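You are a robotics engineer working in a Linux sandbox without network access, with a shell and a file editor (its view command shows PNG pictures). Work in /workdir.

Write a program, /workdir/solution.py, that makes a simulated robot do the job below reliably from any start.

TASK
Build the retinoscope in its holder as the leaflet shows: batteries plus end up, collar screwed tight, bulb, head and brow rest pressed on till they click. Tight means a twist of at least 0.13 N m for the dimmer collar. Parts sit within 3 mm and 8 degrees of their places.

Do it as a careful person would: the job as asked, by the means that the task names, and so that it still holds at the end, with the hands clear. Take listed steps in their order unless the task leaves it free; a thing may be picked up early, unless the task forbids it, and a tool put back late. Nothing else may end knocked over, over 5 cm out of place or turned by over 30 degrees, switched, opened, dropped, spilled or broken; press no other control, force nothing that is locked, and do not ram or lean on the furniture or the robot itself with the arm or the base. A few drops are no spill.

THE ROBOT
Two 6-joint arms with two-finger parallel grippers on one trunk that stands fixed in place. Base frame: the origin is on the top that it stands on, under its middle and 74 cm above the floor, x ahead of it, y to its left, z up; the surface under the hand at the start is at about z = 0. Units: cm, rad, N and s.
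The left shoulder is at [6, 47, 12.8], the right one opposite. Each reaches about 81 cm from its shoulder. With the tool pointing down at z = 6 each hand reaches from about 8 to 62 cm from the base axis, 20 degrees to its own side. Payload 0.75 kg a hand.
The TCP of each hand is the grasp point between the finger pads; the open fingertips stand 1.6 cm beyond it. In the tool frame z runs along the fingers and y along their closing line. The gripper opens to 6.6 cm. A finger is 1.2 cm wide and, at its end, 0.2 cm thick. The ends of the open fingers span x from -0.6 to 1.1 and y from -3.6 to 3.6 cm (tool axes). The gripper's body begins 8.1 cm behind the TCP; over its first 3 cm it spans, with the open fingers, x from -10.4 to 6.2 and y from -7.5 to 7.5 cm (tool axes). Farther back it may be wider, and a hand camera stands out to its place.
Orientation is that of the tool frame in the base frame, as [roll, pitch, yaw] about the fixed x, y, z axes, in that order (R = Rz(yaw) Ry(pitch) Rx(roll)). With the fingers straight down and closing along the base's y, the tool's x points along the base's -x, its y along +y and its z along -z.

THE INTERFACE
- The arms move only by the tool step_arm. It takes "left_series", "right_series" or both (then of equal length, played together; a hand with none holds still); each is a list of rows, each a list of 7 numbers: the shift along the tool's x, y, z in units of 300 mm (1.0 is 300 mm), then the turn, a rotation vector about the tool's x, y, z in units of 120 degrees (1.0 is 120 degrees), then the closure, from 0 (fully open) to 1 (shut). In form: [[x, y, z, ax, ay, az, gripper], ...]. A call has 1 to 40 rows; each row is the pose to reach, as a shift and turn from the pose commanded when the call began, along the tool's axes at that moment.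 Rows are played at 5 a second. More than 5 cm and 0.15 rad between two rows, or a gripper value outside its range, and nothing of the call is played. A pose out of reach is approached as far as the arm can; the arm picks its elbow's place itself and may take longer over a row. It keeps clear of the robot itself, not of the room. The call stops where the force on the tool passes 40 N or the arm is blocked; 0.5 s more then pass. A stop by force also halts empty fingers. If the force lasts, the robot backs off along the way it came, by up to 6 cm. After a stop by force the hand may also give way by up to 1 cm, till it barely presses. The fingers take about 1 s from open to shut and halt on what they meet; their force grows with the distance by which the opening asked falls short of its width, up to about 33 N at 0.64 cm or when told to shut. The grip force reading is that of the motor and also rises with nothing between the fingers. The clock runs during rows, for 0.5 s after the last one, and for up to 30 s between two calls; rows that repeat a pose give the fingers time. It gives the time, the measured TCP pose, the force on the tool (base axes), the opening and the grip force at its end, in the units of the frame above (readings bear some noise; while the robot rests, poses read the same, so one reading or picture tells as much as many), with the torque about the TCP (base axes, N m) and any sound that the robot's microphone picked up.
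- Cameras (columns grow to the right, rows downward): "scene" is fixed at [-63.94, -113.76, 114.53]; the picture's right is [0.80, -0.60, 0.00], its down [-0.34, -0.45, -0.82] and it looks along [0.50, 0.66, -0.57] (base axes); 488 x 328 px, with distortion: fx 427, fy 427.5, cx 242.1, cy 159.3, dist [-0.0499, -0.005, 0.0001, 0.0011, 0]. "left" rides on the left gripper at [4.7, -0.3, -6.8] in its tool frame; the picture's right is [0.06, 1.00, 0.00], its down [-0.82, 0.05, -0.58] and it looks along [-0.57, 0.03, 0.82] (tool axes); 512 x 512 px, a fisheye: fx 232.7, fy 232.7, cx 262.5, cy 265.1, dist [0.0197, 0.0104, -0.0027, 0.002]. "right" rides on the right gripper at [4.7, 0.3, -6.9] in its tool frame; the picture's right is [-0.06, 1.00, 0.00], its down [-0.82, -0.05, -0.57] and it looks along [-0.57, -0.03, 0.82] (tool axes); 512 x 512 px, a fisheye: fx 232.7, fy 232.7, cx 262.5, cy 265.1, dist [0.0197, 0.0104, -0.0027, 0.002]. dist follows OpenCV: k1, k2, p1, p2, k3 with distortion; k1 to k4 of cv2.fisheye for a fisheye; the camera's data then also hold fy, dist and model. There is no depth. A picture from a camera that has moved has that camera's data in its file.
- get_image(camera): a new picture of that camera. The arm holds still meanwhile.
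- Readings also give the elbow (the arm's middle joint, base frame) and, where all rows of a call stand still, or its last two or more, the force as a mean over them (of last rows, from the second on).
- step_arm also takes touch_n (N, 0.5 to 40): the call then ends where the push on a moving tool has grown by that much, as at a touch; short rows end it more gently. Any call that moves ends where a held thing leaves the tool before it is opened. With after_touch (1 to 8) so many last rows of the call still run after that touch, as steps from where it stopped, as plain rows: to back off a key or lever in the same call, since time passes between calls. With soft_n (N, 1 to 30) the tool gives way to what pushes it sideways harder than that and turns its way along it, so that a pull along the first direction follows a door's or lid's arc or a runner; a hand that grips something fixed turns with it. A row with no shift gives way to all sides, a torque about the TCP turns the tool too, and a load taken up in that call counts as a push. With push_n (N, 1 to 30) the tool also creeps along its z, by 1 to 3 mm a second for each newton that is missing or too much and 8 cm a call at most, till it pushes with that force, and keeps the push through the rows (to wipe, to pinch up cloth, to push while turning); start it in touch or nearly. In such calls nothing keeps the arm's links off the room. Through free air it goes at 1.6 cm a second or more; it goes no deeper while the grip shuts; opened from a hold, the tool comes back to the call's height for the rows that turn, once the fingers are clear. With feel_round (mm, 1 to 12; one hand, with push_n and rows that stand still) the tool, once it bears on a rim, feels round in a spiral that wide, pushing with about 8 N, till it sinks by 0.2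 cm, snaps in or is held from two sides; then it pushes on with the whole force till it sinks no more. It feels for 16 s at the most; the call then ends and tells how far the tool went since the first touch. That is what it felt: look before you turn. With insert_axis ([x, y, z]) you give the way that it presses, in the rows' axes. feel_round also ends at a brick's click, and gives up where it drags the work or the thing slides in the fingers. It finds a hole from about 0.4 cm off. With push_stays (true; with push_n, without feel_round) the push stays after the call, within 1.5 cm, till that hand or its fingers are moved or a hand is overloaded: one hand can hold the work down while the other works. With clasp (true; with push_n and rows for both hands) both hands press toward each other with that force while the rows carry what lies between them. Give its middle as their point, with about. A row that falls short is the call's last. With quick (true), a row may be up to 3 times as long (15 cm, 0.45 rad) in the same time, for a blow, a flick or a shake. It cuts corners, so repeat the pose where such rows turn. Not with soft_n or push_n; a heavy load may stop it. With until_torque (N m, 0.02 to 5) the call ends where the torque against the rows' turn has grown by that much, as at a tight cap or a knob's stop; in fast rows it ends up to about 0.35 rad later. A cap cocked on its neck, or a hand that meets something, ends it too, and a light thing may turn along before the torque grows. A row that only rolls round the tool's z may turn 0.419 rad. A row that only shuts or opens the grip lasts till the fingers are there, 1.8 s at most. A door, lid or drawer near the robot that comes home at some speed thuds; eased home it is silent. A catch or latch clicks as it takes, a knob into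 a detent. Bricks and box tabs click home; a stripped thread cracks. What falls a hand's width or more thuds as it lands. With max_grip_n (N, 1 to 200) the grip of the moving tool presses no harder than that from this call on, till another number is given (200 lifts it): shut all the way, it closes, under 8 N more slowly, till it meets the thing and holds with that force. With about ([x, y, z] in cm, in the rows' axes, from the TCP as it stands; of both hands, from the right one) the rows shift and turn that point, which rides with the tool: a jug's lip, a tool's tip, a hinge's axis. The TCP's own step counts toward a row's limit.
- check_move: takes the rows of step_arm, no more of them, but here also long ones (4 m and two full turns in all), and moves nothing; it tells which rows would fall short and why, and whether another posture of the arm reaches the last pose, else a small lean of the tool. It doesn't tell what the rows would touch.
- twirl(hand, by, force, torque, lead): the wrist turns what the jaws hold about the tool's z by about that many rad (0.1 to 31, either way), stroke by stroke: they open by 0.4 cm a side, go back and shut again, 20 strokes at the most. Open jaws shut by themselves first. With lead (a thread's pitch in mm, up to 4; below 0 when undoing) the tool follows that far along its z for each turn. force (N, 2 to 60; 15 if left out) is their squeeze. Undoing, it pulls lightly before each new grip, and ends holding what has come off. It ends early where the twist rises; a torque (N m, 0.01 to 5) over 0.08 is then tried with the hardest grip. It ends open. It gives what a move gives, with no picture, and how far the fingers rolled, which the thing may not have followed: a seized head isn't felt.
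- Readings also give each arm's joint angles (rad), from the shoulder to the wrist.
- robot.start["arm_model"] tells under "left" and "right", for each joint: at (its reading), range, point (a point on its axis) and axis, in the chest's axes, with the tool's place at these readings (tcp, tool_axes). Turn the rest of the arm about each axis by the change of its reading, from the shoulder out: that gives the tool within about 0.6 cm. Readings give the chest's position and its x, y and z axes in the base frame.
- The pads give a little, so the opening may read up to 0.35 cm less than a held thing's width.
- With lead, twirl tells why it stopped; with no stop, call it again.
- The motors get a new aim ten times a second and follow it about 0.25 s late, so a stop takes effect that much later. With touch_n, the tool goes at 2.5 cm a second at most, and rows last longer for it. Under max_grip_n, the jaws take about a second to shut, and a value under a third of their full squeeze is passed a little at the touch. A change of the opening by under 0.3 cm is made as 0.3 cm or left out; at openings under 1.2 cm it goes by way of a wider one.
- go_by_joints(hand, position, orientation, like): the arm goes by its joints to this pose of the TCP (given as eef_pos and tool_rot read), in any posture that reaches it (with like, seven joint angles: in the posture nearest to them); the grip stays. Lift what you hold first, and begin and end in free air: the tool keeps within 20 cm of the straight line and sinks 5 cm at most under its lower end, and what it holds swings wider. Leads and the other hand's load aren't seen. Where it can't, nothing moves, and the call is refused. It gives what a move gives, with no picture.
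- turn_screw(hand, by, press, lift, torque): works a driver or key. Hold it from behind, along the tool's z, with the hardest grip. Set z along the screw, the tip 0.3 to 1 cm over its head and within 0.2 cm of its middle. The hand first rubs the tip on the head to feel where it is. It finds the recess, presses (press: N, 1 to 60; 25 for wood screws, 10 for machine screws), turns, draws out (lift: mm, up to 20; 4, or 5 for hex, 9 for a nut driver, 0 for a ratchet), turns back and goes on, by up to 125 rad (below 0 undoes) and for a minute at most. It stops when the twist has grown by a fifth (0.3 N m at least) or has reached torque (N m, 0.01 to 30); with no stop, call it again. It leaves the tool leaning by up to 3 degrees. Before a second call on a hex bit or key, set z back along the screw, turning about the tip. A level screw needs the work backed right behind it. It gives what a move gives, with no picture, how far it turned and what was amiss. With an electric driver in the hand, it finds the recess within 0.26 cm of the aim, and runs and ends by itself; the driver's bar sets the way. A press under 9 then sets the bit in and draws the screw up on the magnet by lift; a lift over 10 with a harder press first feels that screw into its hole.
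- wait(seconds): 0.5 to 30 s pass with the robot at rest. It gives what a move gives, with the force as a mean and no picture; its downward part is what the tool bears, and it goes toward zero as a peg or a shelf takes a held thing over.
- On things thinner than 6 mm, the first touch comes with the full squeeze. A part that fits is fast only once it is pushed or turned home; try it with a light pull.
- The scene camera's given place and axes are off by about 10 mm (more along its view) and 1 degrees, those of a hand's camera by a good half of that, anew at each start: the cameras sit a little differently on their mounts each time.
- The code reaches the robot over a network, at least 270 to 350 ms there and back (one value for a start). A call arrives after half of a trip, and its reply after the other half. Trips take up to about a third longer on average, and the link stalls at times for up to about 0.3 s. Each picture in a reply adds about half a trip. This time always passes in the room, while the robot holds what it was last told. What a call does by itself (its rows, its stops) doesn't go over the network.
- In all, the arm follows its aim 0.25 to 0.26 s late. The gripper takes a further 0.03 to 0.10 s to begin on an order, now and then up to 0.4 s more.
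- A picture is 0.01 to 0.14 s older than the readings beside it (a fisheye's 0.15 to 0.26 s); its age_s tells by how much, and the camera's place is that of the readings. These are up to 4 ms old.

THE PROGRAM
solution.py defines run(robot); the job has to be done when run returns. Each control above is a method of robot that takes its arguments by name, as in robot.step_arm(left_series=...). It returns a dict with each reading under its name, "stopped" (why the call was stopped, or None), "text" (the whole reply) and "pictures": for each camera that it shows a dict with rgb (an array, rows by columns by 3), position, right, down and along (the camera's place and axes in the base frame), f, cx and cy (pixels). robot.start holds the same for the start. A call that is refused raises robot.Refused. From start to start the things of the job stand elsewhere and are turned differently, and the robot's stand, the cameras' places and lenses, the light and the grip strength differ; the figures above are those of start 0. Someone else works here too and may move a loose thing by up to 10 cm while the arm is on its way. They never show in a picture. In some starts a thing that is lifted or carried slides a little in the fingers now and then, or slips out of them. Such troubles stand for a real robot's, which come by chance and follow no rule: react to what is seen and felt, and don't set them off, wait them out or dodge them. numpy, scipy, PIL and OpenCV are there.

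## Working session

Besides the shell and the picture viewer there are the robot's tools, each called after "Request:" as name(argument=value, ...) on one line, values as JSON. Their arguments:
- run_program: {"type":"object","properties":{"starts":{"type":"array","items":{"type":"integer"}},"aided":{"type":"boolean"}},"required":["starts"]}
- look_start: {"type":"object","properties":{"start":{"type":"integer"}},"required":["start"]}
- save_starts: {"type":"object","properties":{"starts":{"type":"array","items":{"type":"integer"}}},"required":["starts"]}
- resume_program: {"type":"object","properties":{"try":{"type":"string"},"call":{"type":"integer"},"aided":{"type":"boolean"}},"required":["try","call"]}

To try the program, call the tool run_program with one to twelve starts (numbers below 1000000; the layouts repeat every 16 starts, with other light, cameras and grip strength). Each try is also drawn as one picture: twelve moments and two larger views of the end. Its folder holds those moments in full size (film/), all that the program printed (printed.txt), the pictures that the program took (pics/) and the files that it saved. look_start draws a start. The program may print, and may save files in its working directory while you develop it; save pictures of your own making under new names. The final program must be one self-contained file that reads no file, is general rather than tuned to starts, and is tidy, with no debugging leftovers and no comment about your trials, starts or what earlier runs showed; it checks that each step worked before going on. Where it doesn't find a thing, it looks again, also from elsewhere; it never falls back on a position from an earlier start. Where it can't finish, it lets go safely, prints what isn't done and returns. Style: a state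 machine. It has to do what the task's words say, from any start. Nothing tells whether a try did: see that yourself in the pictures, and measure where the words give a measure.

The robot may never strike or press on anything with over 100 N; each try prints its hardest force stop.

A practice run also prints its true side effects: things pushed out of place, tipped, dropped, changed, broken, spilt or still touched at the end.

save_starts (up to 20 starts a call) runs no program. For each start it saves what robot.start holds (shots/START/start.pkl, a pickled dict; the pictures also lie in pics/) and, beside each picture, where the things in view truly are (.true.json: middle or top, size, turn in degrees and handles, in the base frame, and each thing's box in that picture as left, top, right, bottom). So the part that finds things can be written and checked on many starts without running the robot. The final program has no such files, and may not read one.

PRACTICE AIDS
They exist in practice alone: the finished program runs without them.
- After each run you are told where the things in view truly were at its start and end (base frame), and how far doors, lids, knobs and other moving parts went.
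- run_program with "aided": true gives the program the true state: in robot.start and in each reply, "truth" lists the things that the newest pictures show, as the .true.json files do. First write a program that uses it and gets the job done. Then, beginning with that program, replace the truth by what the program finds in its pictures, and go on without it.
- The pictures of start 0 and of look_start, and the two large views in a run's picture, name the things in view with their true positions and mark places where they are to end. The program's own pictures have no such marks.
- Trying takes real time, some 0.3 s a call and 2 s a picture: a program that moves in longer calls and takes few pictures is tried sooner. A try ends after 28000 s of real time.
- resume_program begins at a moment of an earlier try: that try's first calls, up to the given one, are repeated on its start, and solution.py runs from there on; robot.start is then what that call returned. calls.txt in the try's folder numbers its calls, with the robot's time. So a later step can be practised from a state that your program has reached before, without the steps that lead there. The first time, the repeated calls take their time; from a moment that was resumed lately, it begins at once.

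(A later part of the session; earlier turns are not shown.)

```bash
cd /workdir && cat src/c_sight.py
```

```text
# ---------------------------------------------------------------- sight

GAMMA = 2.2


def tones(rgb):
    logs = np.log(np.maximum(rgb, 0) + 12)
    return np.stack([np.log((rgb.mean(-1) + 12) / 162), logs[..., 0] - logs[..., 1], logs[..., 2] - logs[..., 1]], -1)


def match(tone, spans, slack):
    """From 0 to 1, how well tones lie within a paint's spans."""
    beyond = np.maximum(np.maximum(spans[..., 0] - tone, tone - spans[..., 1]), 0) / np.float32(slack)
    return np.exp(-0.5 * (beyond * beyond).sum(-1))


class View:
    """A picture of a hand's fisheye and the pose T of that camera."""

    def __init__(self, picture):
        self.picture = picture
        self.f = np.array([picture['f'], picture['fy']], float)
        self.c = np.array([picture['cx'], picture['cy']], float)
        self.k = np.array(picture['dist'], float)
        axes = Rotation.from_matrix(np.array([picture['right'], picture['down'], picture['along']]).T)
        self.read = pose(picture['position'], axes.as_matrix())
        self.T = self.read.copy()
        self.rgb = cv2.GaussianBlur(picture['rgb'].astype(np.float32) ** GAMMA, (0, 0), 0.7) ** (1 / GAMMA)
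        self.angles = np.linspace(0, 1.7, 1000)
        self.radii = self.bend(self.angles)
        self.blockers = []
        self.balance()

    def balance(self):
        """Scale the colours so that the table is a middle grey."""
        spots = np.mgrid[0:40:0.7, -38:38:0.7, 0:1].reshape(3, -1).T
        pixels = self.project(spots)
        colours = self.sample(self.rgb, pixels[self.inside(pixels)][None])[0]
        tone = tones(colours)
        plain = (tone[:, 0] > -0.9) & (abs(tone[:, 1] + 0.05) < 0.1) & (abs(tone[:, 2]) < 0.085)
        if plain.sum() > 30:
            self.rgb *= 150 / np.median(colours[plain], axis=0)

    def bend(self, a):
        b = a * a
        return a * (1 + b * (self.k[0] + b * (self.k[1] + b * (self.k[2] + b * self.k[3]))))

    def lens(self, X):
        r = np.hypot(X[..., 0], X[..., 1]) + 1e-9
        return self.c + self.f * X[..., :2] * (self.bend(np.minimum(np.arctan2(r, X[..., 2]), 1.7)) / r)[..., None]

    def project(self, points):
        return self.lens((points - self.T[:3, 3]) @ self.T[:3, :3])

    def rays(self, pixels):
        m = (pixels - self.c) / self.f
        r = np.linalg.norm(m, axis=-1) + 1e-9
        a = np.interp(r, self.radii, self.angles)
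        return np.concatenate([m * (np.sin(a) / r)[..., None], np.cos(a)[..., None]], -1) @ self.T[:3, :3].T

    @property
    def centre(self):
        return self.T[:3, 3]

    def faces(self, body):
        to = body.centre - self.centre
        return to @ self.T[:3, 2] > 0.4 * np.linalg.norm(to) - body.radius

    def inside(self, pixels, margin=6):
        size = np.array(self.rgb.shape[1::-1])
        return ((pixels > margin) & (pixels < size - 1 - margin)).all(-1) & \
            (np.linalg.norm(pixels - size / 2, axis=-1) < 0.5 * size[0] - margin)

    def sample(self, image, pixels):
        grid = pixels.astype(np.float32).reshape(-1, pixels.shape[-2], 2)
        return cv2.remap(image, grid, None, cv2.INTER_LINEAR, borderMode=cv2.BORDER_REPLICATE).reshape(
            pixels.shape[:-1] + image.shape[2:])

    def cast(self, rays, bodies):
        """Depth, paint and the index of the body that each ray meets first."""
        eye = self.T[:3, 3]
        depth = eye[2] / np.maximum(-rays[:, 2], 1e-6)
        spot = eye + rays * depth[:, None]
        paint = np.where((spot[:, 0] > -4) & (spot[:, 0] < 42) & (abs(spot[:, 1]) < 38), PAINT['table'], PAINT['room'])
        owner = np.full(len(rays), -1)
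        for i, body in enumerate(bodies):
            to = body.centre - eye
            near = np.flatnonzero((rays @ to) ** 2 > to @ to - body.radius ** 2)
            if len(near):
                local_eye, local = carry(inv(body.T), eye), rays[near] @ body.T[:3, :3]
                for solid in body.solids:
                    hit, t, colour = solid.cast(local_eye, local)
                    front = t < depth[near[hit]] + 0.5 * (owner[near[hit]] < 0) * t
                    hit = near[hit[front]]
                    depth[hit], paint[hit], owner[hit] = t[front], colour[front], i
        return depth, paint, owner


class Edges:
    """The edges of one body that a view should show, and where it does show them."""

    def __init__(self, view, body, scene):
        self.view, self.body = view, body
        eye = view.T[:3, 3]
        local_eye = carry(inv(body.T), eye)
        picks = [(s, s.outline(local_eye) & s.exact) for s in body.solids]
        points, tangents, lengths = (np.concatenate([getattr(s, name)[keep] for s, keep in picks])
                                     for name in ('points', 'tangents', 'lengths'))
        pixels = view.project(carry(body.T, points))
        along = (view.project(carry(body.T, points + 0.01 * tangents)) - pixels) * 100
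        normals = unit(along)[:, ::-1] * [1, -1]
        keep = view.inside(pixels)
        points, pixels, normals = points[keep], pixels[keep], normals[keep]
        weights = np.minimum(np.linalg.norm(along, axis=1) * lengths / 5, 1.5)[keep]
        rays = view.rays(pixels + np.array([0, -1.0, 1.0, -3.5, 3.5])[:, None, None] * normals)
        depth, paint, owner = (a.reshape(5, -1) for a in view.cast(rays.reshape(-1, 3), scene))
        distance = np.linalg.norm(carry(body.T, points) - eye, axis=1)
        keep = (depth[0] > distance - 0.08) | (owner[0] < 0)
        keep &= (paint[1] != paint[2]) & (owner[1:3] == scene.index(body)).any(0)
        if body.kind != 'finger':
            keep &= ((paint != PAINT['hand']) | (depth > distance + 0.5) & ~DARK[paint[1:3]].all(0)).all(0)
        self.points, self.pixels, self.normals = points[keep], pixels[keep], normals[keep]
        self.paints, self.weights = paint[1:3, keep], weights[keep]
        self.own = owner[1:3, keep] == scene.index(body)
        self.found = self.trust = None

    def profiles(self, reach):
        """Offsets along the normals, and how well each looks like the edge that is wanted."""
        offsets = np.arange(-reach - 3, reach + 3.1, 0.5)
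        line = self.pixels[:, None] + offsets[None, :, None] * self.normals[:, None]
        side = self.normals[:, None, ::-1] * [1.2, -1.2]
        colours = sum(self.view.sample(self.view.rgb, line + k * side) for k in (-1, 0, 1)) / 3
        light = (colours / 150) ** GAMMA
        slope = np.linalg.norm(light[:, 7:-5] - light[:, 5:-7], axis=-1)
        contrast = np.linalg.norm(colours[:, 7:-5] - colours[:, 5:-7], axis=-1)
        tone, look = tones(colours), 1.0
        for paints, own, part in zip(self.paints, self.own, (tone[:, 1:-11], tone[:, 11:-1])):
            floor = np.where(own, 0.05, 0.3)[:, None]
            look = look * (floor + (1 - floor) * match(part, SPANS[paints][:, None], (0.3, 0.08, 0.09)))
        return offsets[6:-6], slope, look * contrast / (contrast + 12)

    def search(self, reach, slide=False):
        """Pick the best edge on each normal; with slide, first shift them all together."""
        if not len(self.points):
            self.found, self.trust = self.pixels, self.weights
            return
        offsets, slope, strength = self.profiles(reach)
        expected, spread = np.zeros(len(slope)), reach / 2
        if slide:
            shifts = np.mgrid[-reach:reach + 1, -reach:reach + 1].reshape(2, -1).T
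            shifts = shifts[np.linalg.norm(shifts, axis=1) <= reach]
            index = np.round((shifts @ self.normals.T + reach) * 2).astype(int)
            total = strength[np.arange(len(slope)), index] @ self.weights
            total *= 1 - 0.15 * (np.linalg.norm(shifts, axis=1) / reach) ** 2
            expected, spread = self.normals @ shifts[total.argmax()], max(2.0, reach / 4)
        peaks = (slope[:, 1:-1] >= slope[:, :-2]) & (slope[:, 1:-1] > slope[:, 2:])
        merit = peaks * strength[:, 1:-1] * np.exp(-0.5 * ((offsets[1:-1] - expected[:, None]) / spread) ** 2)
        rows, best = np.arange(len(slope)), merit.argmax(1) + 1
        a, b, c = slope[rows, best - 1], slope[rows, best], slope[rows, best + 1]
        offset = offsets[best] + 0.25 * np.clip((c - a) / np.maximum(2 * b - a - c, 1e-6), -1, 1)
        self.found = self.pixels + offset[:, None] * self.normals
        self.trust = strength[rows, best] * (merit.max(1) > 0)

    def misses(self):
        return ((self.view.project(carry(self.body.T, self.points)) - self.found) * self.normals).sum(1)

    def linearise(self):
        """The points, their misses in pixels, and how these grow with a shift of the points."""
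        world = carry(self.body.T, self.points)
        pixels = self.view.project(world + 1e-3 * np.eye(4, 3)[:, None])
        misses = ((pixels - self.found) * self.normals).sum(-1)
        return world, misses[3], (misses[:3] - misses[3]).T * 1e3

    def agreement(self):
        """The amount of edge that was found in place, and the amount that was looked for."""
        return (self.weights * self.trust * np.exp(-0.5 * (self.misses() / 0.9) ** 2)).sum(), self.weights.sum()


class Belief:
    """Unknowns that a fit may change, how uncertain they are, and how they move bodies and views."""

    def __init__(self, doubt):
        self.doubt, self.firmness = doubt, np.linalg.inv(doubt)
        self.moved, self.links = np.zeros(len(doubt)), {}

    def link(self, things, point, basis):
        """The unknowns shift these things and turn them about point, as basis tells."""
        self.links.update({thing: (np.array(point, float), basis) for thing in things})
        return self

    def step(self, d):
        for thing, (point, basis) in self.links.items():
            motion = basis @ d
            thing.T = shifted(turned(thing.T, turn(motion[3:]), point), motion[:3])
            point += motion[:3]
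        self.moved += d


def loose(things, shift, tilt, point=None):
    """The belief that these things may be off as one, by about so many cm and degrees."""
    spread = np.r_[np.broadcast_to(shift, 3), np.radians(np.broadcast_to(tilt, 3))]
    return Belief(np.diag(spread ** 2)).link(things, things[0].centre if point is None else point, np.eye(6))


def fit(views, bodies, scene, beliefs, reaches=(8, 4, 2)):
    """Change the beliefs till the bodies' edges lie on those in the views."""
    ends = np.cumsum([len(b.moved) for b in beliefs])
    slots = [slice(end - len(b.moved), end) for end, b in zip(ends, beliefs)]
    pairs = []
    for view in views:
        for body in bodies + view.blockers:
            links = [(s, sign, *b.links[thing]) for s, b in zip(slots, beliefs) for thing, sign in ((body, 1), (view, -1))
                     if thing in b.links and not (body in b.links and view in b.links and b.links[body][1] is b.links[view][1])]
            if links and view.faces(body):
                pairs.append((view, body, links))
    for reach in reaches:
        groups = [(Edges(view, body, scene + view.blockers), links) for view, body, links in pairs]
        groups = [(g, links) for g, links in groups if len(g.points) > 2]
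        for g, _ in groups:
            g.search(reach, slide=reach > 4)
        for tolerance in (reach, reach / 2, max(reach / 4, 0.7), max(reach / 5, 0.5)):
            H, pull = np.zeros((ends[-1], ends[-1])), np.zeros(ends[-1])
            for s, b in zip(slots, beliefs):
                H[s, s], pull[s] = b.firmness, b.firmness @ b.moved
            for g, links in groups:
                world, miss, slope = g.linearise()
                w = g.weights * g.trust / (1 + (miss / tolerance) ** 2) / (1 + tolerance ** 2 / 4)
                terms = [(s, sign * np.c_[slope, cross(world - point, slope)] @ basis) for s, sign, point, basis in links]
                for s, J in terms:
                    pull[s] += J.T @ (w * miss)
                    for s2, J2 in terms:
                        H[s, s2] += J.T @ (w[:, None] * J2)
            doubt = np.linalg.inv(H)
            for s, b in zip(slots, beliefs):
                b.step(-doubt[s] @ pull)
                b.doubt = doubt[s, s]
    return [g for g, _ in groups]


def promise(view, body, scene, reach=3):
    """How much of the body's outline the view shows near its place, less a share of what it does not show."""
    edges = Edges(view, body, scene + view.blockers)
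    if not len(edges.points):
        return 0.0
    offsets, _, strength = edges.profiles(reach)
    return ((strength * np.exp(-0.5 * (offsets / reach) ** 2)).max(1) - 0.2) @ edges.weights


def support(groups):
    """The amount of edge that a fit found in place, and its share of what was looked for."""
    found, wanted = np.sum([g.agreement() for g in groups] + [(0, 1e-6)], axis=0)
    return found, found / wanted


def fingers_at(T, width):
    return [Body('finger', T @ pose([0, side * width / 2, 0]), solids) for side, solids in FINGERS.items()]


def find_mount(pictures, widths, nominal):
    """Where a hand's camera truly sits in its tool frame, from the outlines of the fingertips."""
    aloft, views, tries = pose([500, 0, 100]), [View(p) for p in pictures], []
    for x, y, z in np.vstack([np.zeros(3), block((-0.7, 0.7), (-0.3, 0.3), (-0.8, 0.8))]):
        for view, width in zip(views, widths):
            view.T, view.blockers = aloft @ shifted(nominal, [x, y, z]), fingers_at(aloft, width)
        groups = fit(views, [], [], [loose(views, 0.7, 0.45)], (24, 12, 6, 4, 3, 2))
        tries.append((support(groups)[0], inv(aloft) @ views[0].T))
    return max(tries, key=lambda t: t[0])[1]
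```

```bash
cd /workdir && cat src/ca_find.py
```

```text
# ---------------------------------------------------------------- finding things

# How a thing can rest, as turns about its x and y.
RESTS = {'board': [(0, 0)], 'holder': [(0, 0)], 'handle': [(0, 0), (0, 90), (180, 0)],
         'battery': [(0, 0), (90, 0), (180, 0)], 'sleeve': [(0, 0), (90, 0)],
         'collar': [(0, 0), (120, 0), (180, 0)], 'bulb': [(0, 0), (90, 0)],
         'head': [(0, 0), (92, 0), (-90, 0), (0, 90), (0, -90), (180, 0)], 'brow rest': [(0, 0), (90, 0), (-90, 0), (180, 0)]}
FOLDS = {'handle': 6, 'head': 1, 'brow rest': 1, 'board': 1, 'holder': 1}
TELLING = np.float32([0.65 if name == 'chrome' else 1 for name in COLOURS])[:, None]
GRID = 0.5
SPOTS = np.mgrid[-5:38:GRID, -38:38:GRID].transpose(1, 2, 0)


def spread(poses, points):
    return points @ np.swapaxes(poses[..., :3, :3], -1, -2) + poses[..., None, :3, 3]


def attitudes(kind):
    return [about(EX, rx) @ about(EY, ry) for rx, ry in RESTS[kind]]


def twins(kind, T, steps=24):
    """The poses in which the part looks as it does at T."""
    count = FOLDS.get(kind, steps)
    poses = [T @ pose(R=about(EZ, 360 * k / count)) for k in range(count)]
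    return np.array(poses + [P @ pose([0, 0, 3], about(EX, 180)) for P in poses if kind == 'sleeve'])


def floor_at(points, marks):
    """The height of the table, the board or the holder's plate under the points."""
    floor = np.zeros(points.shape[:-1])
    for mark in marks:
        size = mark.solids[0].corners.max(0)
        over = (abs(carry(inv(mark.T), points)[..., :2]) < size[:2]).all(-1)
        floor = np.where(over, np.maximum(floor, size[2]), floor)
    return floor


def clearance(kind, poses, marks):
    """How far a thing at these poses is above what lies under it."""
    corners = spread(poses, Body(kind).corners[::2])
    return (corners[..., 2] - floor_at(corners, marks)).min(-1)


class Evidence:
    """At half size: what a view shows beyond the known scene, and which paints would explain it."""

    def __init__(self, view, scene):
        self.view, self.size = view, len(view.rgb) // 2
        pixels = 2.0 * np.mgrid[:self.size, :self.size].T + 0.5
        tone = tones(view.sample(view.rgb, pixels)).reshape(-1, 3)
        self.matches = np.array([match(tone, span, (0.15, 0.025, 0.03)) for span in SPANS])
        self.rays = view.rays(pixels).reshape(-1, 3)
        palm = Body('palm', view.tool, PALM[:1])
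        self.depth, self.paint, _ = view.cast(self.rays, scene + view.blockers + [palm])
        hand = ((self.paint == PAINT['hand']) | ~view.inside(pixels, 10).ravel()).astype(np.uint8)
        self.depth[cv2.dilate(hand.reshape(self.size, -1), np.ones((7, 7), np.uint8)).ravel() > 0] = 0
        self.weigh()

    def add(self, body):
        depth, paint, owner = self.view.cast(self.rays, [body])
        front = (owner == 0) & (depth < self.depth + 0.3)
        self.depth[front], self.paint[front] = depth[front], paint[front]
        self.weigh()

    def weigh(self):
        every = np.arange(len(self.paint))
        steps = (0, 1, -1, self.size, -self.size)
        explained = np.max([self.matches[np.roll(self.paint, k), every] for k in steps], axis=0)
        self.gains = TELLING * self.matches - explained

    def lookup(self, points):
        """The pixel that shows each point, and whether nothing known hides it."""
        u, v = np.moveaxis(np.clip(self.view.project(points) / 2 + 0.25, 0, self.size - 1).astype(int), -1, 0)
        pixel = v * self.size + u
        return pixel, np.linalg.norm(points - self.view.centre, axis=-1) < self.depth[pixel] + 0.5


class Search:
    """Looks for one kind of thing in the evidence of several views."""

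    def __init__(self, kind, evidence, scene):
        self.kind, self.evidence, self.scene = kind, evidence, scene
        self.marks = [b for b in scene if b.kind in ('board', 'holder')]
        self.body, self.flat = Body(kind, pose()), kind in ('board', 'holder')
        self.rng = np.random.default_rng(1)
        triangles = np.concatenate([s.triangles for s in self.body.solids])
        normals = np.concatenate([s.normals[s.faces] for s in self.body.solids])
        paints = np.concatenate([s.paints[s.faces] for s in self.body.solids])
        areas = np.linalg.norm(cross(triangles[:, 1] - triangles[:, 0], triangles[:, 2] - triangles[:, 0]), axis=1) / 2
        picks = self.rng.permutation(np.searchsorted(np.cumsum(areas), (np.arange(900) + 0.5) / 900 * areas.sum()))
        points = (self.rng.dirichlet(np.ones(3), 900)[:, :, None] * triangles[picks]).sum(1)
        outer = self.body.distance(points + 0.002 * normals[picks]) > 0
        self.points, self.normals, self.paints = points[outer], normals[picks][outer], paints[picks][outer]
        self.area = areas.sum() * outer.mean()

    def scores(self, poses, count=900):
        """The gain in explained pixels for each pose, and how many pixels it would cover."""
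        points, normals, paints = self.points[:count], self.normals[:count], self.paints[:count]
        world, turned_normals = spread(poses, points), normals @ np.swapaxes(poses[:, :3, :3], 1, 2)
        total = np.zeros((2, len(poses)))
        for e in self.evidence:
            to = e.view.centre - world
            facing = np.einsum('...i,...i', to, turned_normals)
            row, column = np.nonzero(facing > 0)
            pixel, seen = e.lookup(world[row, column])
            size = seen * facing[row, column] / np.maximum(np.linalg.norm(to[row, column], axis=-1), 12) ** 3
            total += [np.bincount(row, w, len(poses)) for w in (size * e.gains[paints[column], pixel], size)]
        return total * self.area / len(points) * self.evidence[0].view.f[0] ** 2

    def votes(self):
        """For each spot of the table, how much the air above it looks like this thing."""
        size = np.ptp(self.body.corners, axis=0)
        heights = [1.0] if self.flat else np.arange(0.4 * size.min(), min(size.max(), 6) + 0.8, 0.8)
        points = np.array([np.dstack([SPOTS, np.full(SPOTS.shape[:2], z)]) for z in heights])
        total, count = 0.0, 0.7
        for e in self.evidence:
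            pixel, seen = e.lookup(points)
            total, count = total + seen * e.gains[np.unique(self.paints)].max(0)[pixel], count + seen
        blur = 0.25 * np.median(size) / GRID
        return np.max([cv2.GaussianBlur(level, (0, 0), blur) for level in total / count], axis=0)

    def settle(self, rotations, middles):
        """Poses with these rotations and middles, kept from sinking into the floor or floating far above it."""
        poses = np.tile(np.eye(4), (len(rotations), 1, 1))
        poses[:, :3, :3], poses[:, :3, 3] = rotations, middles - rotations @ self.body.middle
        height = clearance(self.kind, poses, [] if self.flat else self.marks)
        poses[:, 2, 3] += (0 if self.flat else np.clip(height, -0.1, 0.5)) - height
        return poses

    def climb(self, poses, rounds, count, tilt=0.1):
        """Move each pose to a better one nearby, by random steps that get smaller."""
        for scale in np.geomspace(1, 0.2, rounds):
            noise = scale * self.rng.normal(size=(len(poses), 12, 6))
            noise[:, 0] = 0
            noise[:, 1:] *= self.rng.random((len(poses), 11, 6)) < 0.6
            turns = Rotation.from_rotvec((noise[..., 3:] * [tilt * (not self.flat), tilt * (not self.flat), 0.2]).reshape(-1, 3)).as_matrix()
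            middles = spread(poses, self.body.middle[None]) + noise[..., :3] * (0.25 + 0.08 * self.body.radius)
            tries = self.settle(turns @ np.repeat(poses[:, :3, :3], 12, 0), middles.reshape(-1, 3))
            gains = self.scores(tries, count)[0].reshape(-1, 12)
            poses = tries[12 * np.arange(len(poses)) + gains.argmax(1)]
        return poses

    def distinct(self, poses, limit, count):
        """The best poses, without near copies."""
        chosen = []
        for T in poses[np.argsort(-self.scores(poses, count)[0])]:
            if all(not self.alike(T, other) for other in chosen):
                chosen.append(T)
                if len(chosen) == limit:
                    break
        return np.array(chosen)

    def alike(self, A, B):
        columns = [0, 2] if FOLDS.get(self.kind) == 1 else [2]
        return (np.linalg.norm(carry(A, self.body.middle) - carry(B, self.body.middle)) < 0.3 * self.body.radius
                and (A[:3, columns] * B[:3, columns]).sum(0).min() > 0.94)

    def rough(self, near=None, radius=14.0):
        """The pose that the colours speak for most."""
        votes = self.votes()
        if near is not None:
            votes[np.linalg.norm(SPOTS - near[:2], axis=-1) > radius] = -1
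        odds = np.exp((votes - votes.max()) / 0.1).ravel()
        spots = SPOTS.reshape(-1, 2)[self.rng.choice(len(odds), 1500, p=odds / odds.sum())]
        rests = np.array(attitudes(self.kind))[self.rng.integers(len(RESTS[self.kind]), size=len(spots))]
        yaws = Rotation.from_rotvec(self.rng.uniform(0, 2 * np.pi, (len(spots), 1)) * EZ).as_matrix()
        poses = self.settle(yaws @ rests, np.c_[spots, np.full(len(spots), -9.0)])
        poses = self.climb(self.distinct(poses, 20, 70), 5, 120)
        return self.distinct(self.climb(self.distinct(poses, 6, 300), 6, 350), 1, 900)[0]

    def rivals(self, T):
        """Poses at the place of T in each way of resting, and those that differ from them in details only."""
        middle, poses = carry(T, self.body.middle), [T]
        for R in attitudes(self.kind):
            yaws = range(0, 360, 20) if abs(R[2, 2]) < 0.9 or self.kind in FOLDS else [0]
            tries = self.settle(np.array([about(EZ, yaw) @ R for yaw in yaws]), middle * [1, 1, -1])
            poses += list(self.climb(self.distinct(tries, 2, 200), 5, 200, tilt=0.03))
        gains = self.scores(np.array(poses))[0]
        poses = self.distinct(np.array(poses)[gains >= gains.max() - 0.45 * abs(gains.max())], 7, 900)
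        flips = {'head': [about(EZ, 180)], 'brow rest': [about(EZ, 180)], 'handle': [about(EY, 180)], 'bulb': [about(EY, 180)]}
        poses = list(poses) + [turned(poses[0], poses[0][:3, :3] @ R @ poses[0][:3, :3].T, carry(poses[0], self.body.middle))
                               for R in flips.get(self.kind, [])]
        return self.distinct(np.array(poses), 9, 900)

    def sharpen(self, T):
        """Fit the edges from T on; where the thing then lies flat, lay it exactly so."""
        body, views = Body(self.kind, T), [e.view for e in self.evidence]
        views = sorted(views, key=lambda v: -Edges(v, body, self.scene + [body] + v.blockers).weights.sum())[:4]
        scene = self.scene + [body]
        groups = fit(views, [body], scene, [loose([body], 0.35, 7)], (6, 3, 2))
        ups = [P[2] for R in attitudes(self.kind) for P in twins(self.kind, pose(R=R), 72)[:, :3, :3]]
        up = max(ups, key=lambda u: u @ body.T[2, :3])
        level = turned(body.T, swing(body.T[:3, :3] @ up, EZ), body.centre)
        height = clearance(self.kind, level, self.marks)
        if angle(body.T[:3, :3] @ up, EZ) < 9 and abs(height) < 0.4:
            free, body.T = body.T, shifted(level, -height * EZ)
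            flat = fit(views, [body], scene, [loose([body], (0.2, 0.2, 0.04), (0.1, 0.1, 5))], (4, 3, 2))
            found, body.T, level = support(flat)[0], free, body.T
            if found > 0.93 * support(groups)[0]:
                groups, body.T = flat, level
        gain, pixels = self.scores(body.T[None])[:, 0]
        body.found, body.share = support(groups)
        body.fill, body.merit = gain / (pixels + 50), body.found * body.share + gain / 100
        if self.kind == 'handle':
            body.merit += 0.15 * turn_foot(body, views, scene)
        return body

    def best(self, near=None):
        self.tried = [self.sharpen(T) for T in self.rivals(self.rough(near))]
        return max(self.tried, key=lambda b: b.merit)


def turn_foot(handle, views, scene):
    """Turn the handle about its axis till the edges of its six-sided foot match the views; tells how clear that is."""
    foot, start, yaws = handle.solids[0], handle.T, np.arange(-30, 30, 2.0)
    ledge = (foot.points[:, 2] > 2.09) * np.where(np.hypot(*foot.points[:, :2].T) > 1.68, 1, -1)
    totals = np.zeros(len(yaws))
    for (k, yaw), view in itertools.product(enumerate(yaws), views):
        handle.T = start @ pose(R=about(EZ, yaw))
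        front = (foot.normals @ carry(inv(handle.T), view.centre) > foot.offsets)[foot.sides].any(1)
        points = carry(handle.T, foot.points)
        pixels = view.project(points)
        along = view.project(carry(handle.T, foot.points + foot.tangents * foot.lengths[:, None])) - pixels
        depth, _, owner = view.cast(view.rays(pixels), scene + view.blockers)
        seen = front & view.inside(pixels) & ((depth > np.linalg.norm(points - view.centre, axis=1) - 0.08) | (owner < 0))
        sides = view.sample(view.rgb, pixels + np.array([-0.9, 0.9])[:, None, None] * unit(along)[:, ::-1] * [1, -1])
        contrast = np.linalg.norm(sides[0] - sides[1], axis=1)
        totals[k] += (seen * (1 + ledge) * np.linalg.norm(along, axis=1)) @ (contrast / (contrast + 15) - 0.3)
    totals = (np.roll(totals, 1) + 2 * totals + np.roll(totals, -1)) / 4
    before, best, after = totals[np.arange(-1, 2) + totals.argmax() - len(yaws) * (totals.argmax() > 0)]
    handle.T = start @ pose(R=about(EZ, yaws[totals.argmax()] + (after - before) / (2 * best - before - after + 1e-9)))
    return best - np.median(totals)


def label_side(holder, views):
    """How much brighter the holder's plate is along its front, where the label belongs, than along its back."""
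    strip = np.mgrid[-3:3:0.1, 3.7:4.8:0.1, 1.05:1.06].reshape(3, -1).T
    total = 0.0
    for view in views:
        light = []
        for side in (-1, 1):
            points = carry(holder.T, strip * [1, side, 1])
            pixels = view.project(points)
            seen = view.inside(pixels) & (view.cast(view.rays(pixels), [holder] + view.blockers)[1] == PAINT['teal'])
            if seen.mean() > 0.6:
                grey = view.sample(view.rgb, pixels[seen][None])[0].min(-1)
                light.append(np.log(np.percentile(grey, 90) / np.percentile(grey, 20)))
        total += np.clip(light[0] - light[1], -0.5, 0.5) if len(light) == 2 else 0
    return total
```

```bash
cd /workdir && cat src/d_hand.py src/e_plan.py
```

```text
# ---------------------------------------------------------------- arms

UPPER, FORE, HAND, OPEN = np.array([6.0, 0, 30]), 30.0, 19.97, 6.6
CROOK = np.arctan2(UPPER[0], UPPER[2])
GIVE = np.array([13, 6.3, 5.3, 27, 11, 0]) * 1e-3       # rad that a joint trails for each N m
DRAG = np.array([[0.07, 0.9, 0.85, 0.06, 0.17, 0],      # N m of friction, turning forward and back
                 [0.07, 1.8, 1.1, 0.06, 0.17, 0]])
FLAWS = np.r_[[0.03] * 6, 0.3, 0.25, 0.15, [0.005] * 3, [0.1] * 3, [0.004] * 3, 0.002, 0.005, 0.015, 0.015]


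def dearth(value, least, ample):
    """A cost that is 0 where value is ample, 1 where it is the least allowed, and endless below that."""
    return np.where(value < least, np.inf, np.maximum((ample - value) / (ample - least), 0) ** 2)


def nudged(T, motion):
    return pose(T[:3, 3] + motion[:3], turn(motion[3:]) @ T[:3, :3])


class Hand:
    """One arm: its kinematics, the learnt errors of its readings, and what it holds."""

    def __init__(self, robot, name):
        self.robot, self.name = robot, name
        model = robot.start['arm_model'][name]
        joints = [0, 1, 3, 4, 5, 6]
        self.shoulder = np.array(model['point'][1]) + robot.start['chest position']
        self.signs = np.ones(6) if name == 'right' else np.array([-1, 1, 1, -1, 1, -1.0])
        self.limits = np.array(model['range'])[joints]
        self.flaws, self.doubt = np.zeros(len(FLAWS)), np.diag(FLAWS ** 2)
        self.closure, self.load, self.hold = 0.0, None, None
        self.note(robot.start)
        self.nominal = inv(self.reading) @ View(robot.start['pictures'][name]).read
        self.mount = self.nominal

    def note(self, reply):
        """Take in the readings of a reply."""
        def value(key):
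            return np.array(reply[f'{self.name}_{key}'], float)
        self.reading = pose(value('eef_pos'), Rotation.from_euler('xyz', value('tool_rot')).as_matrix())
        self.q = value('joint angles')[[0, 1, 3, 4, 5, 6]] * self.signs
        self.width, self.torque = float(value('gripper_width')), value('ft_torque')
        self.force = value('mean force' if f'{self.name}_mean force' in reply else 'contact_force')
        self.update()

    def update(self):
        self.T = self.true(self.reading, self.q)
        if self.load:
            self.load.T = self.T @ self.hold

    def chain(self, q):
        """The joints' axes, a point on each, and the tool's pose."""
        A = turn(EZ * q[0])
        B, C = A @ turn(EY * q[1]), A @ turn(EY * (q[1] + q[2]))
        D = C @ turn(EZ * q[3])
        E = D @ turn(EY * q[4])
        elbow = self.shoulder + B @ UPPER
        wrist = elbow + FORE * C[:, 2]
        return (np.array([EZ, A[:, 1], A[:, 1], C[:, 2], D[:, 1], E[:, 2]]),
                np.array([self.shoulder, self.shoulder, elbow, wrist, wrist, wrist]),
                pose(wrist + HAND * E[:, 2], E @ turn(EZ * q[5])))

    def jacobian(self, q):
        axes, points, T = self.chain(q)
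        return np.c_[cross(axes, T[:3, 3] - points), axes].T

    def solve(self, T):
        """The joint angles for poses as read, with the wrist bent forward; out of reach the elbow is straight."""
        w = T[..., :3, 3] - HAND * T[..., :3, 2] - self.shoulder
        upper, span = np.linalg.norm(UPPER), np.linalg.norm(w, axis=-1)
        bend = np.arccos(np.clip((span ** 2 - upper ** 2 - FORE ** 2) / (2 * upper * FORE), -1, 1))
        rise = np.arccos(w[..., 2] / span) - np.arctan2(FORE * np.sin(bend), upper + FORE * np.cos(bend))
        waist = np.arctan2(w[..., 1], w[..., 0])
        x, y, z = np.moveaxis(T[..., :3, :3], -2, 0)
        c, s = np.cos(waist)[..., None], np.sin(waist)[..., None]
        x, y = c * x + s * y, c * y - s * x
        c, s = np.cos(rise + bend)[..., None], np.sin(rise + bend)[..., None]
        x, z = c * x - s * z, c * z + s * x
        return np.stack([waist, rise - CROOK, bend + CROOK, np.arctan2(y[..., 2], x[..., 2]),
                         np.arccos(np.clip(z[..., 2], -1, 1)), np.arctan2(z[..., 1], -z[..., 0])], -1)

    def strain(self, T):
        """How awkward poses are: near the end of the reach, a straight wrist or a joint's stop."""
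        q = self.solve(T) - self.flaws[:6]
        room = np.minimum(q - self.limits[:, 0], self.limits[:, 1] - q).min(-1)
        return dearth(q[..., 2] - CROOK, 0.3, 0.65) + dearth(q[..., 4], 0.3, 0.65) + dearth(room, 0.12, 0.4) \
            + dearth(-abs(q[..., 3]), -2.3, -1.5)

    def flaw_basis(self, q):
        """How each kind of error in the arm shifts and turns the tool."""
        axes, points, T = self.chain(q)
        p, R, none = T[:3, 3], T[:3, :3], np.zeros((3, 3))
        J = np.c_[cross(axes, p - points), axes].T
        centres = np.array([(points[1] + points[2]) / 2, (points[2] + points[3]) / 2, points[3] + R @ [-1, 0, 6]])
        sag = [0.08 * cross(-EZ, axes[j]) @ (centres[min(j, 3) - 1:] - points[j]).sum(0) for j in (1, 2, 3, 4)]
        return np.block([[J[:3], R, none, np.eye(3), cross(np.eye(3), p - self.shoulder).T, J[:3, 1:5] * sag],
                         [J[3:], none, R, none, np.eye(3), J[3:, 1:5] * sag]])

    def true(self, reading, q):
        return nudged(reading, self.flaw_basis(q) @ self.flaws)

    def joints(self, T):
        """The joint angles that truly bring the tool to T."""
        q = self.solve(T)
        for _ in range(3):
            q = self.solve(nudged(T, -self.flaw_basis(q) @ self.flaws))
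        return q

    def lag(self):
        """How far each joint's aim is ahead of it, from the motors' torques."""
        axes, points, _ = self.chain(self.q)
        torques = np.r_[cross(axes[:3], points[3] - points[:3]) @ self.force / 100, axes[3:] @ self.torque]
        return -GIVE * torques

    def rows(self, path, ahead=True):
        """Rows that lead the joints along a path, each aim ahead of its joint by what friction takes."""
        start = self.solve(self.reading)
        lag, trail, rows = self.lag(), start.copy(), []
        aim = nudged(self.reading, self.jacobian(start) @ lag)
        for q in path:
            if ahead:
                lag = np.where(q > trail + 0.0015, np.maximum(lag, GIVE * DRAG[0]), lag)
                lag = np.where(q < trail - 0.0015, np.minimum(lag, -GIVE * DRAG[1]), lag)
                trail = np.clip(trail, q - 0.0015, q + 0.0015)
            D = inv(aim) @ nudged(self.chain(q)[2], self.jacobian(q) @ lag)
            rows.append(np.r_[D[:3, 3] / 30, turn_vector(D[:3, :3]) / np.radians(120), self.closure].tolist())
        return rows

    def call(self, rows, **options):
        reply = self.robot.step_arm(**{self.name + '_series': rows}, **options)
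        self.note(reply)
        return reply

    def follow(self, path, rest=2, ahead=True, **options):
        """Go along a path of joint angles, and rest for some rows."""
        path = list(path) + [path[-1]] * rest
        while True:
            reply, path = self.call(self.rows(path[:40], ahead), **options), path[40:]
            if reply['stopped'] or not path:
                return reply

    def line(self, T, step=2.0):
        """The joint angles along a straight move."""
        length, twist = gap(self.T, T)
        count = int(max(length / step, twist / (2.5 * step))) + 1
        return [self.joints(blend(self.T, T, (k + 1) / count)) for k in range(count)]

    def sweep(self, q0, q1, step=2.8):
        """The joint angles along a move by the joints, easing in and out."""
        poses = [self.chain(q0 + (q1 - q0) * s)[2] for s in np.linspace(0, 1, 9)]
        rate = max(max(d / step, a / (2.2 * step)) for d, a in map(gap, poses, poses[1:])) * 8
        count = int(max(rate, abs(q1 - q0).max() / 0.15)) + 1
        shares = np.cumsum([0.5] + [1] * (count - 1) + [0.5]) / count
        return [q0 + (q1 - q0) * s for s in shares]

    def move(self, T, step=2.0, **options):
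        return self.follow(self.line(T, step), **options)

    def glide(self, T, step=0.25, **options):
        """Go on the way the hand was going, so that friction stays as it is and the move comes out exact."""
        return self.move(T, step, ahead=False, **options)

    def approach(self, T, back, point, within=0.07):
        """Come to T against the direction back, till that point of the tool is on the line of approach."""
        for start in (1.9, 1.5, 1.5, 1.5):
            self.move(shifted(T, (start + 0.7) * back), 0.9, rest=0)
            for share in (start, 0.9, 0.4, 0):
                self.glide(shifted(T, share * back), 0.3, rest=1)
            if np.linalg.norm(cross(carry(self.T, point) - carry(T, point), back)) < within:
                break
            within += 0.015

    def grip(self, width, force=200, rest=1):
        if width < OPEN or self.width < OPEN - 0.2:
            self.closure = float(np.clip(1 - width / OPEN, 0, 1))
            self.call([[0] * 6 + [self.closure]] * (1 + rest), max_grip_n=force)

    def picture(self):
        return self.robot.get_image(camera=self.name)['pictures'][self.name]

    def view(self, picture):
        view = View(picture)
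        self.reading = view.read @ inv(self.nominal)
        self.update()
        view.T, view.blockers = self.T @ self.mount, fingers_at(self.T, self.width)
        view.hand, view.tool, view.basis = self, self.T, self.flaw_basis(self.q)
        return view


# ---------------------------------------------------------------- planning

# Where pads may bear on a part: from and to along its axis, and its width across y and x (one for a round place).
GRIPS = {'handle': [(5.0, 10.8, (3.2,))], 'battery': [(2.0, 4.8, (2.6,))], 'sleeve': [(0.0, 3.0, (2.8,))],
         'collar': [(1.5, 3.0, (1.7,)), (0.0, 1.2, (3.84,))], 'bulb': [(1.0, 2.4, (1.16,))],
         'head': [(3.0, 6.8, (2.45, 3.0))], 'brow rest': [(0.7, 1.7, (1.4, 4.4))]}
STAGES = [(28, -3), (29, -14), (30, 8), (27, -25), (8, -4)]
PLAY, HOVER, REGRASP, STUCK = 1.3, 6.0, 2.5, 60.0

FINGER_SKIN = np.vstack([FINGERS[1][0].skin(0.55), FINGERS[1][1].skin(1.3)])
BULK_SKIN = np.vstack([s.skin(spacing) for s, spacing in zip(PALM + [LENS_BLOCK], (1.7, 2.4, 1.7, 1.3))])
TIP_SKIN = FINGER_SKIN[FINGER_SKIN[:, 2] > -0.5]
BULK_CORNERS = np.vstack([s.corners for s in PALM + [LENS_BLOCK]])


def finger_points(widths, points=FINGER_SKIN):
    right = points + np.asarray(widths, float)[:, None, None] * EY / 2
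    return np.concatenate([right, right * [1, -1, 1]], 1)


def raised(poses, height):
    poses = poses.copy()
    poses[..., 2, 3] += height
    return poses


def room_for(points, bodies, within=3.0):
    """For each set of points, how far it stays from the table and the bodies."""
    flat = points.reshape(-1, 3)
    return np.min([flat[:, 2]] + [b.distance(flat, within) for b in bodies], axis=0).reshape(points.shape[:-1]).min(-1)


def above_table(tools, widths):
    tips = spread(tools, finger_points(widths, FINGER_TIP[:4]))
    return (tips[..., 2].min(-1) > 0.05) & (spread(tools, BULK_CORNERS)[..., 2].min(-1) > 0.6)


def arm_points(hand, q):
    """Points along the middle of the upper arm and the forearm."""
    _, (shoulder, _, elbow, wrist, _, _), _ = hand.chain(q)
    s = np.linspace(0, 1, 9)[:, None]
    return np.vstack([shoulder + s * (elbow - shoulder), elbow + s * (wrist - elbow)])


def resting(kind, R, x, y, floor=0.0):
    """The part turned by R, with its middle over x, y, standing on floor."""
    body = Body(kind)
    middle = R @ body.middle
    return pose([x - middle[0], y - middle[1], floor - (body.corners @ R[2]).min()], R)


def grasps(kind, T):
    """Tool poses in the part's frame that pinch it from above as it is at T, with their widths and costs."""
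    upright = abs(T[2, 2]) > 0.9
    level = heading_of(T[2]) if abs(T[2, 2]) < 0.998 else 0.0
    poses, spans, costs = [np.zeros((0, 4, 4))], [], []
    for low, high, widths in GRIPS[kind]:
        heights = np.r_[np.linspace(high - 0.2, max(low + 0.3, high - 2.1), 4), [low + 0.8] * (high - low > 5)]
        depths = (0.3, 0.75, 1.1) if upright else (0.3, 0.7, 1.0, 1.15, 1.28, 1.4)
        height, depth = (a.reshape(-1, 1) for a in np.meshgrid(heights, depths))
        line = np.arange(low, high, 0.05)[:, None] * EZ
        for k, heading in enumerate(level + np.arange(0, 360, 15) if len(widths) == 1 else (0, 90, 180, 270)):
            for lean in range(-180, 180, 10 if upright else 5):
                R = tool_axes(heading, lean)
                if abs(T[2, :3] @ R[:, 1]) < (0.15 if len(widths) == 1 else 0.4) and T[2, :3] @ R[:, 2] < -0.62:
                    places = height * EZ - 0.33 * R[:, 0] - depth * R[:, 2]
                    x, _, z = np.moveaxis((line - places[:, None]) @ R, -1, 0)
                    contact = 0.05 * ((z < 1.55) & (z > -1.0) & (abs(x - 0.33) < 0.48 + 0.25 * (1.6 - z))).sum(1)
                    poses.append(np.array([pose(p, R) for p in places]))
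                    spans += [widths[k % len(widths)]] * len(places)
                    costs += list(1.5 * dearth(contact, 0.5, 1.9) + 0.2 * depth[:, 0])
    keep = np.isfinite(costs)
    return np.concatenate(poses)[keep], np.array(spans)[keep], np.array(costs)[keep]


class Leg:
    """One carry of a part by one hand: the grasps and goals that there are, and the best of them."""

    def __init__(self, hand, kind, start, choices, goals, entry, others):
        self.hand, self.kind, self.start, self.goals, self.others = hand, kind, start, goals, others
        self.final = entry > 0
        poses, widths, costs = choices
        picks = start @ poses
        costs = costs + hand.strain(picks) + hand.strain(raised(picks, 4)) / 2 + 1.5 * (1 + picks[:, 2, 2])
        keep = np.isfinite(costs + hand.strain(picks @ pose([0, 0, -HOVER]))) & above_table(picks, widths)
        self.poses, self.widths = poses[keep], widths[keep]
        places = goals @ self.poses[:, None]
        self.costs = costs[keep, None] + hand.strain(places) + hand.strain(raised(places, entry + 2.5)) / 2
        self.costs += 4 * (1 + places[..., 2, 2]) + 0.6 * self.final * dearth(-places[..., 2, 0], -1.1, 0.3)
        self.costs[(abs(places[..., 2, 1]) > 0.2) | (places[..., 2, 2] > -0.3)] = np.inf
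        self.cost = self.costs.min(initial=np.inf)

    def ends(self, grasps, goals):
        return np.concatenate([self.start @ self.poses[grasps], self.goals[goals] @ self.poses[grasps]])

    def tip_cost(self, grasps, goals):
        """What it costs that the fingertips come close to the part's own steps or to other things."""
        widths, tools = self.widths[grasps], self.ends(grasps, goals)
        own = spread(self.poses[grasps], finger_points(widths + 0.5, TIP_SKIN))
        own = Body(self.kind, pose()).distance(own.reshape(-1, 3), 0.3).reshape(len(grasps), -1).min(1)
        points = np.concatenate([finger_points(widths + play, TIP_SKIN) for play in (0, PLAY)], 1)
        room = room_for(spread(tools, np.tile(points, (2, 1, 1))), self.others, 0.3).reshape(2, -1)
        return dearth(own, 0.1, 0.24) + dearth(room[0], 0.05, 0.3), dearth(room[1], 0.05, 0.3)

    def hand_cost(self, grasps, goals):
        """What it costs that the rest of the hand and the arm come close to things, at the two ends and near them."""
        costs = []
        for tool, backs in zip(self.ends(grasps, goals), ((1.5, 3.5, HOVER), ())):
            fingers, arm = finger_points(self.widths[grasps] + PLAY)[0], arm_points(self.hand, self.hand.solve(tool))
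            way = np.array([raised(tool, 1.5), raised(tool, 4)] + [tool @ pose([0, 0, -back]) for back in backs])
            own = np.linalg.norm(carry(tool, PALM[2].corners)[:, None] - arm[9:], axis=-1).min()
            costs.append(dearth(room_for(carry(tool, fingers[fingers[:, 2] < -0.5]), self.others, 0.6), 0.15, 0.6)
                         + dearth(room_for(carry(tool, BULK_SKIN), self.others, 1.6), 0.6, 1.6)
                         + dearth(room_for(spread(way, np.vstack([fingers, BULK_SKIN])), self.others, 0.6).min(), 0.1, 0.6)
                         + dearth(min(own, room_for(arm[3:], self.others, 7)), 4, 6))
        return costs

    def choose(self, bound):
        """Try the cheapest grasps against the things around, till the best one is known or costs more than bound."""
        picked, placed = np.zeros(len(self.costs), int), np.zeros(self.costs.shape, int)
        for _ in range(120):
            if not self.cost < bound:
                break
            goals = self.costs.argmin(1)
            best = self.costs[np.arange(len(goals)), goals]
            order = np.argsort(best)[:(best < bound).sum()]
            level = placed[order, goals[order]]
            if level[0] == 2:
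                self.grasp, self.width, self.goal = self.poses[order[0]], self.widths[order[0]], self.goals[goals[order[0]]]
                return self.cost
            batch, test = (order[:1], self.hand_cost) if level[0] else (order[level == 0][:250], self.tip_cost)
            at_start, at_goal = test(batch, goals[batch])
            self.costs[batch] += np.where(picked[batch] <= level[0], at_start, 0)[:, None]
            self.costs[batch, goals[batch]] += at_goal
            picked[batch], placed[batch, goals[batch]] = np.maximum(picked[batch], level[0] + 1), level[0] + 1
            if level[0] and not np.isfinite(at_start):
                self.costs[(abs(self.poses - self.poses[batch]).max((1, 2)) < 0.5)
                           & (abs(self.poses - self.poses[batch])[:, :3, :3].max((1, 2)) < 0.01)] = np.inf
            elif not level[0]:
                self.costs[batch[np.isinf(at_goal)]] = np.inf
                self.costs[batch] += np.where(placed[batch] == 0, at_goal[:, None], 0)
                placed[batch] = np.maximum(placed[batch], 1)
            self.cost = self.costs.min()
        return np.inf


def cheapest(legs, bound=STUCK):
    best = None
    for leg in sorted(legs, key=lambda leg: leg.cost):
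        if leg.choose(bound) < bound:
            best, bound = leg, leg.cost
    return best


def stagings(part, others):
    """Sets of poses in which the part could be put down on the bare table, to be taken anew."""
    spots = [(x, y) for x, y in STAGES if
             min(b.distance(np.array([[x, y, 0.5]]), 9)[0] for b in others) > part.radius + 1.5][:3]
    for rx, ry in RESTS[part.kind]:
        R = about(EX, rx) @ about(EY, ry)
        if angle(R[:, 2], EZ) < angle(part.axis, EZ) + 25 or part.kind in ('bulb', 'brow rest') and rx < 180:
            for x, y in spots:
                for yaw in range(0, 360, 30 if rx or ry or part.kind in FOLDS else 360):
                    yield twins(part.kind, resting(part.kind, about(EZ, yaw) @ R, x, y))


def plan(hands, part, goals, entry, others):
    """The next leg on the part's way to one of the goals: straight there, or to the table for a better grasp."""
    choices = grasps(part.kind, part.T)
    direct = cheapest([Leg(h, part.kind, part.T, choices, goals, entry, others) for h in hands])
    best, bound = direct, direct.cost if direct else STUCK + angle(part.axis, EZ)
    if bound < REGRASP + 1.5:
        return best
    options, known = [], {}
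    for stage in stagings(part, others):
        firsts = [Leg(h, part.kind, part.T, choices, stage, 0, others) for h in hands]
        if np.isfinite(min(leg.cost for leg in firsts)):
            attitude = tuple(stage[0][2, :3].round(2))
            if attitude not in known:
                known[attitude] = grasps(part.kind, stage[0])
            seconds = [Leg(h, part.kind, stage[0], known[attitude], goals, entry, others) for h in hands]
            stuck = STUCK + angle(stage[0][:3, 2], EZ)
            options.append((min(leg.cost for leg in firsts) / 2 + min(stuck, *(leg.cost for leg in seconds)),
                            len(options), firsts, seconds, stuck))
    tried = 0
    for least, _, firsts, seconds, stuck in sorted(options):
        if least + REGRASP > bound or best is not None and tried > 5:
            break
        first = cheapest(firsts)
        if first:
            second, tried = cheapest(seconds), tried + 1
            total = REGRASP + first.cost / 2 + (second.cost if second else stuck)
            if total < bound:
                best, bound, first.then = first, total, second
    return best
```

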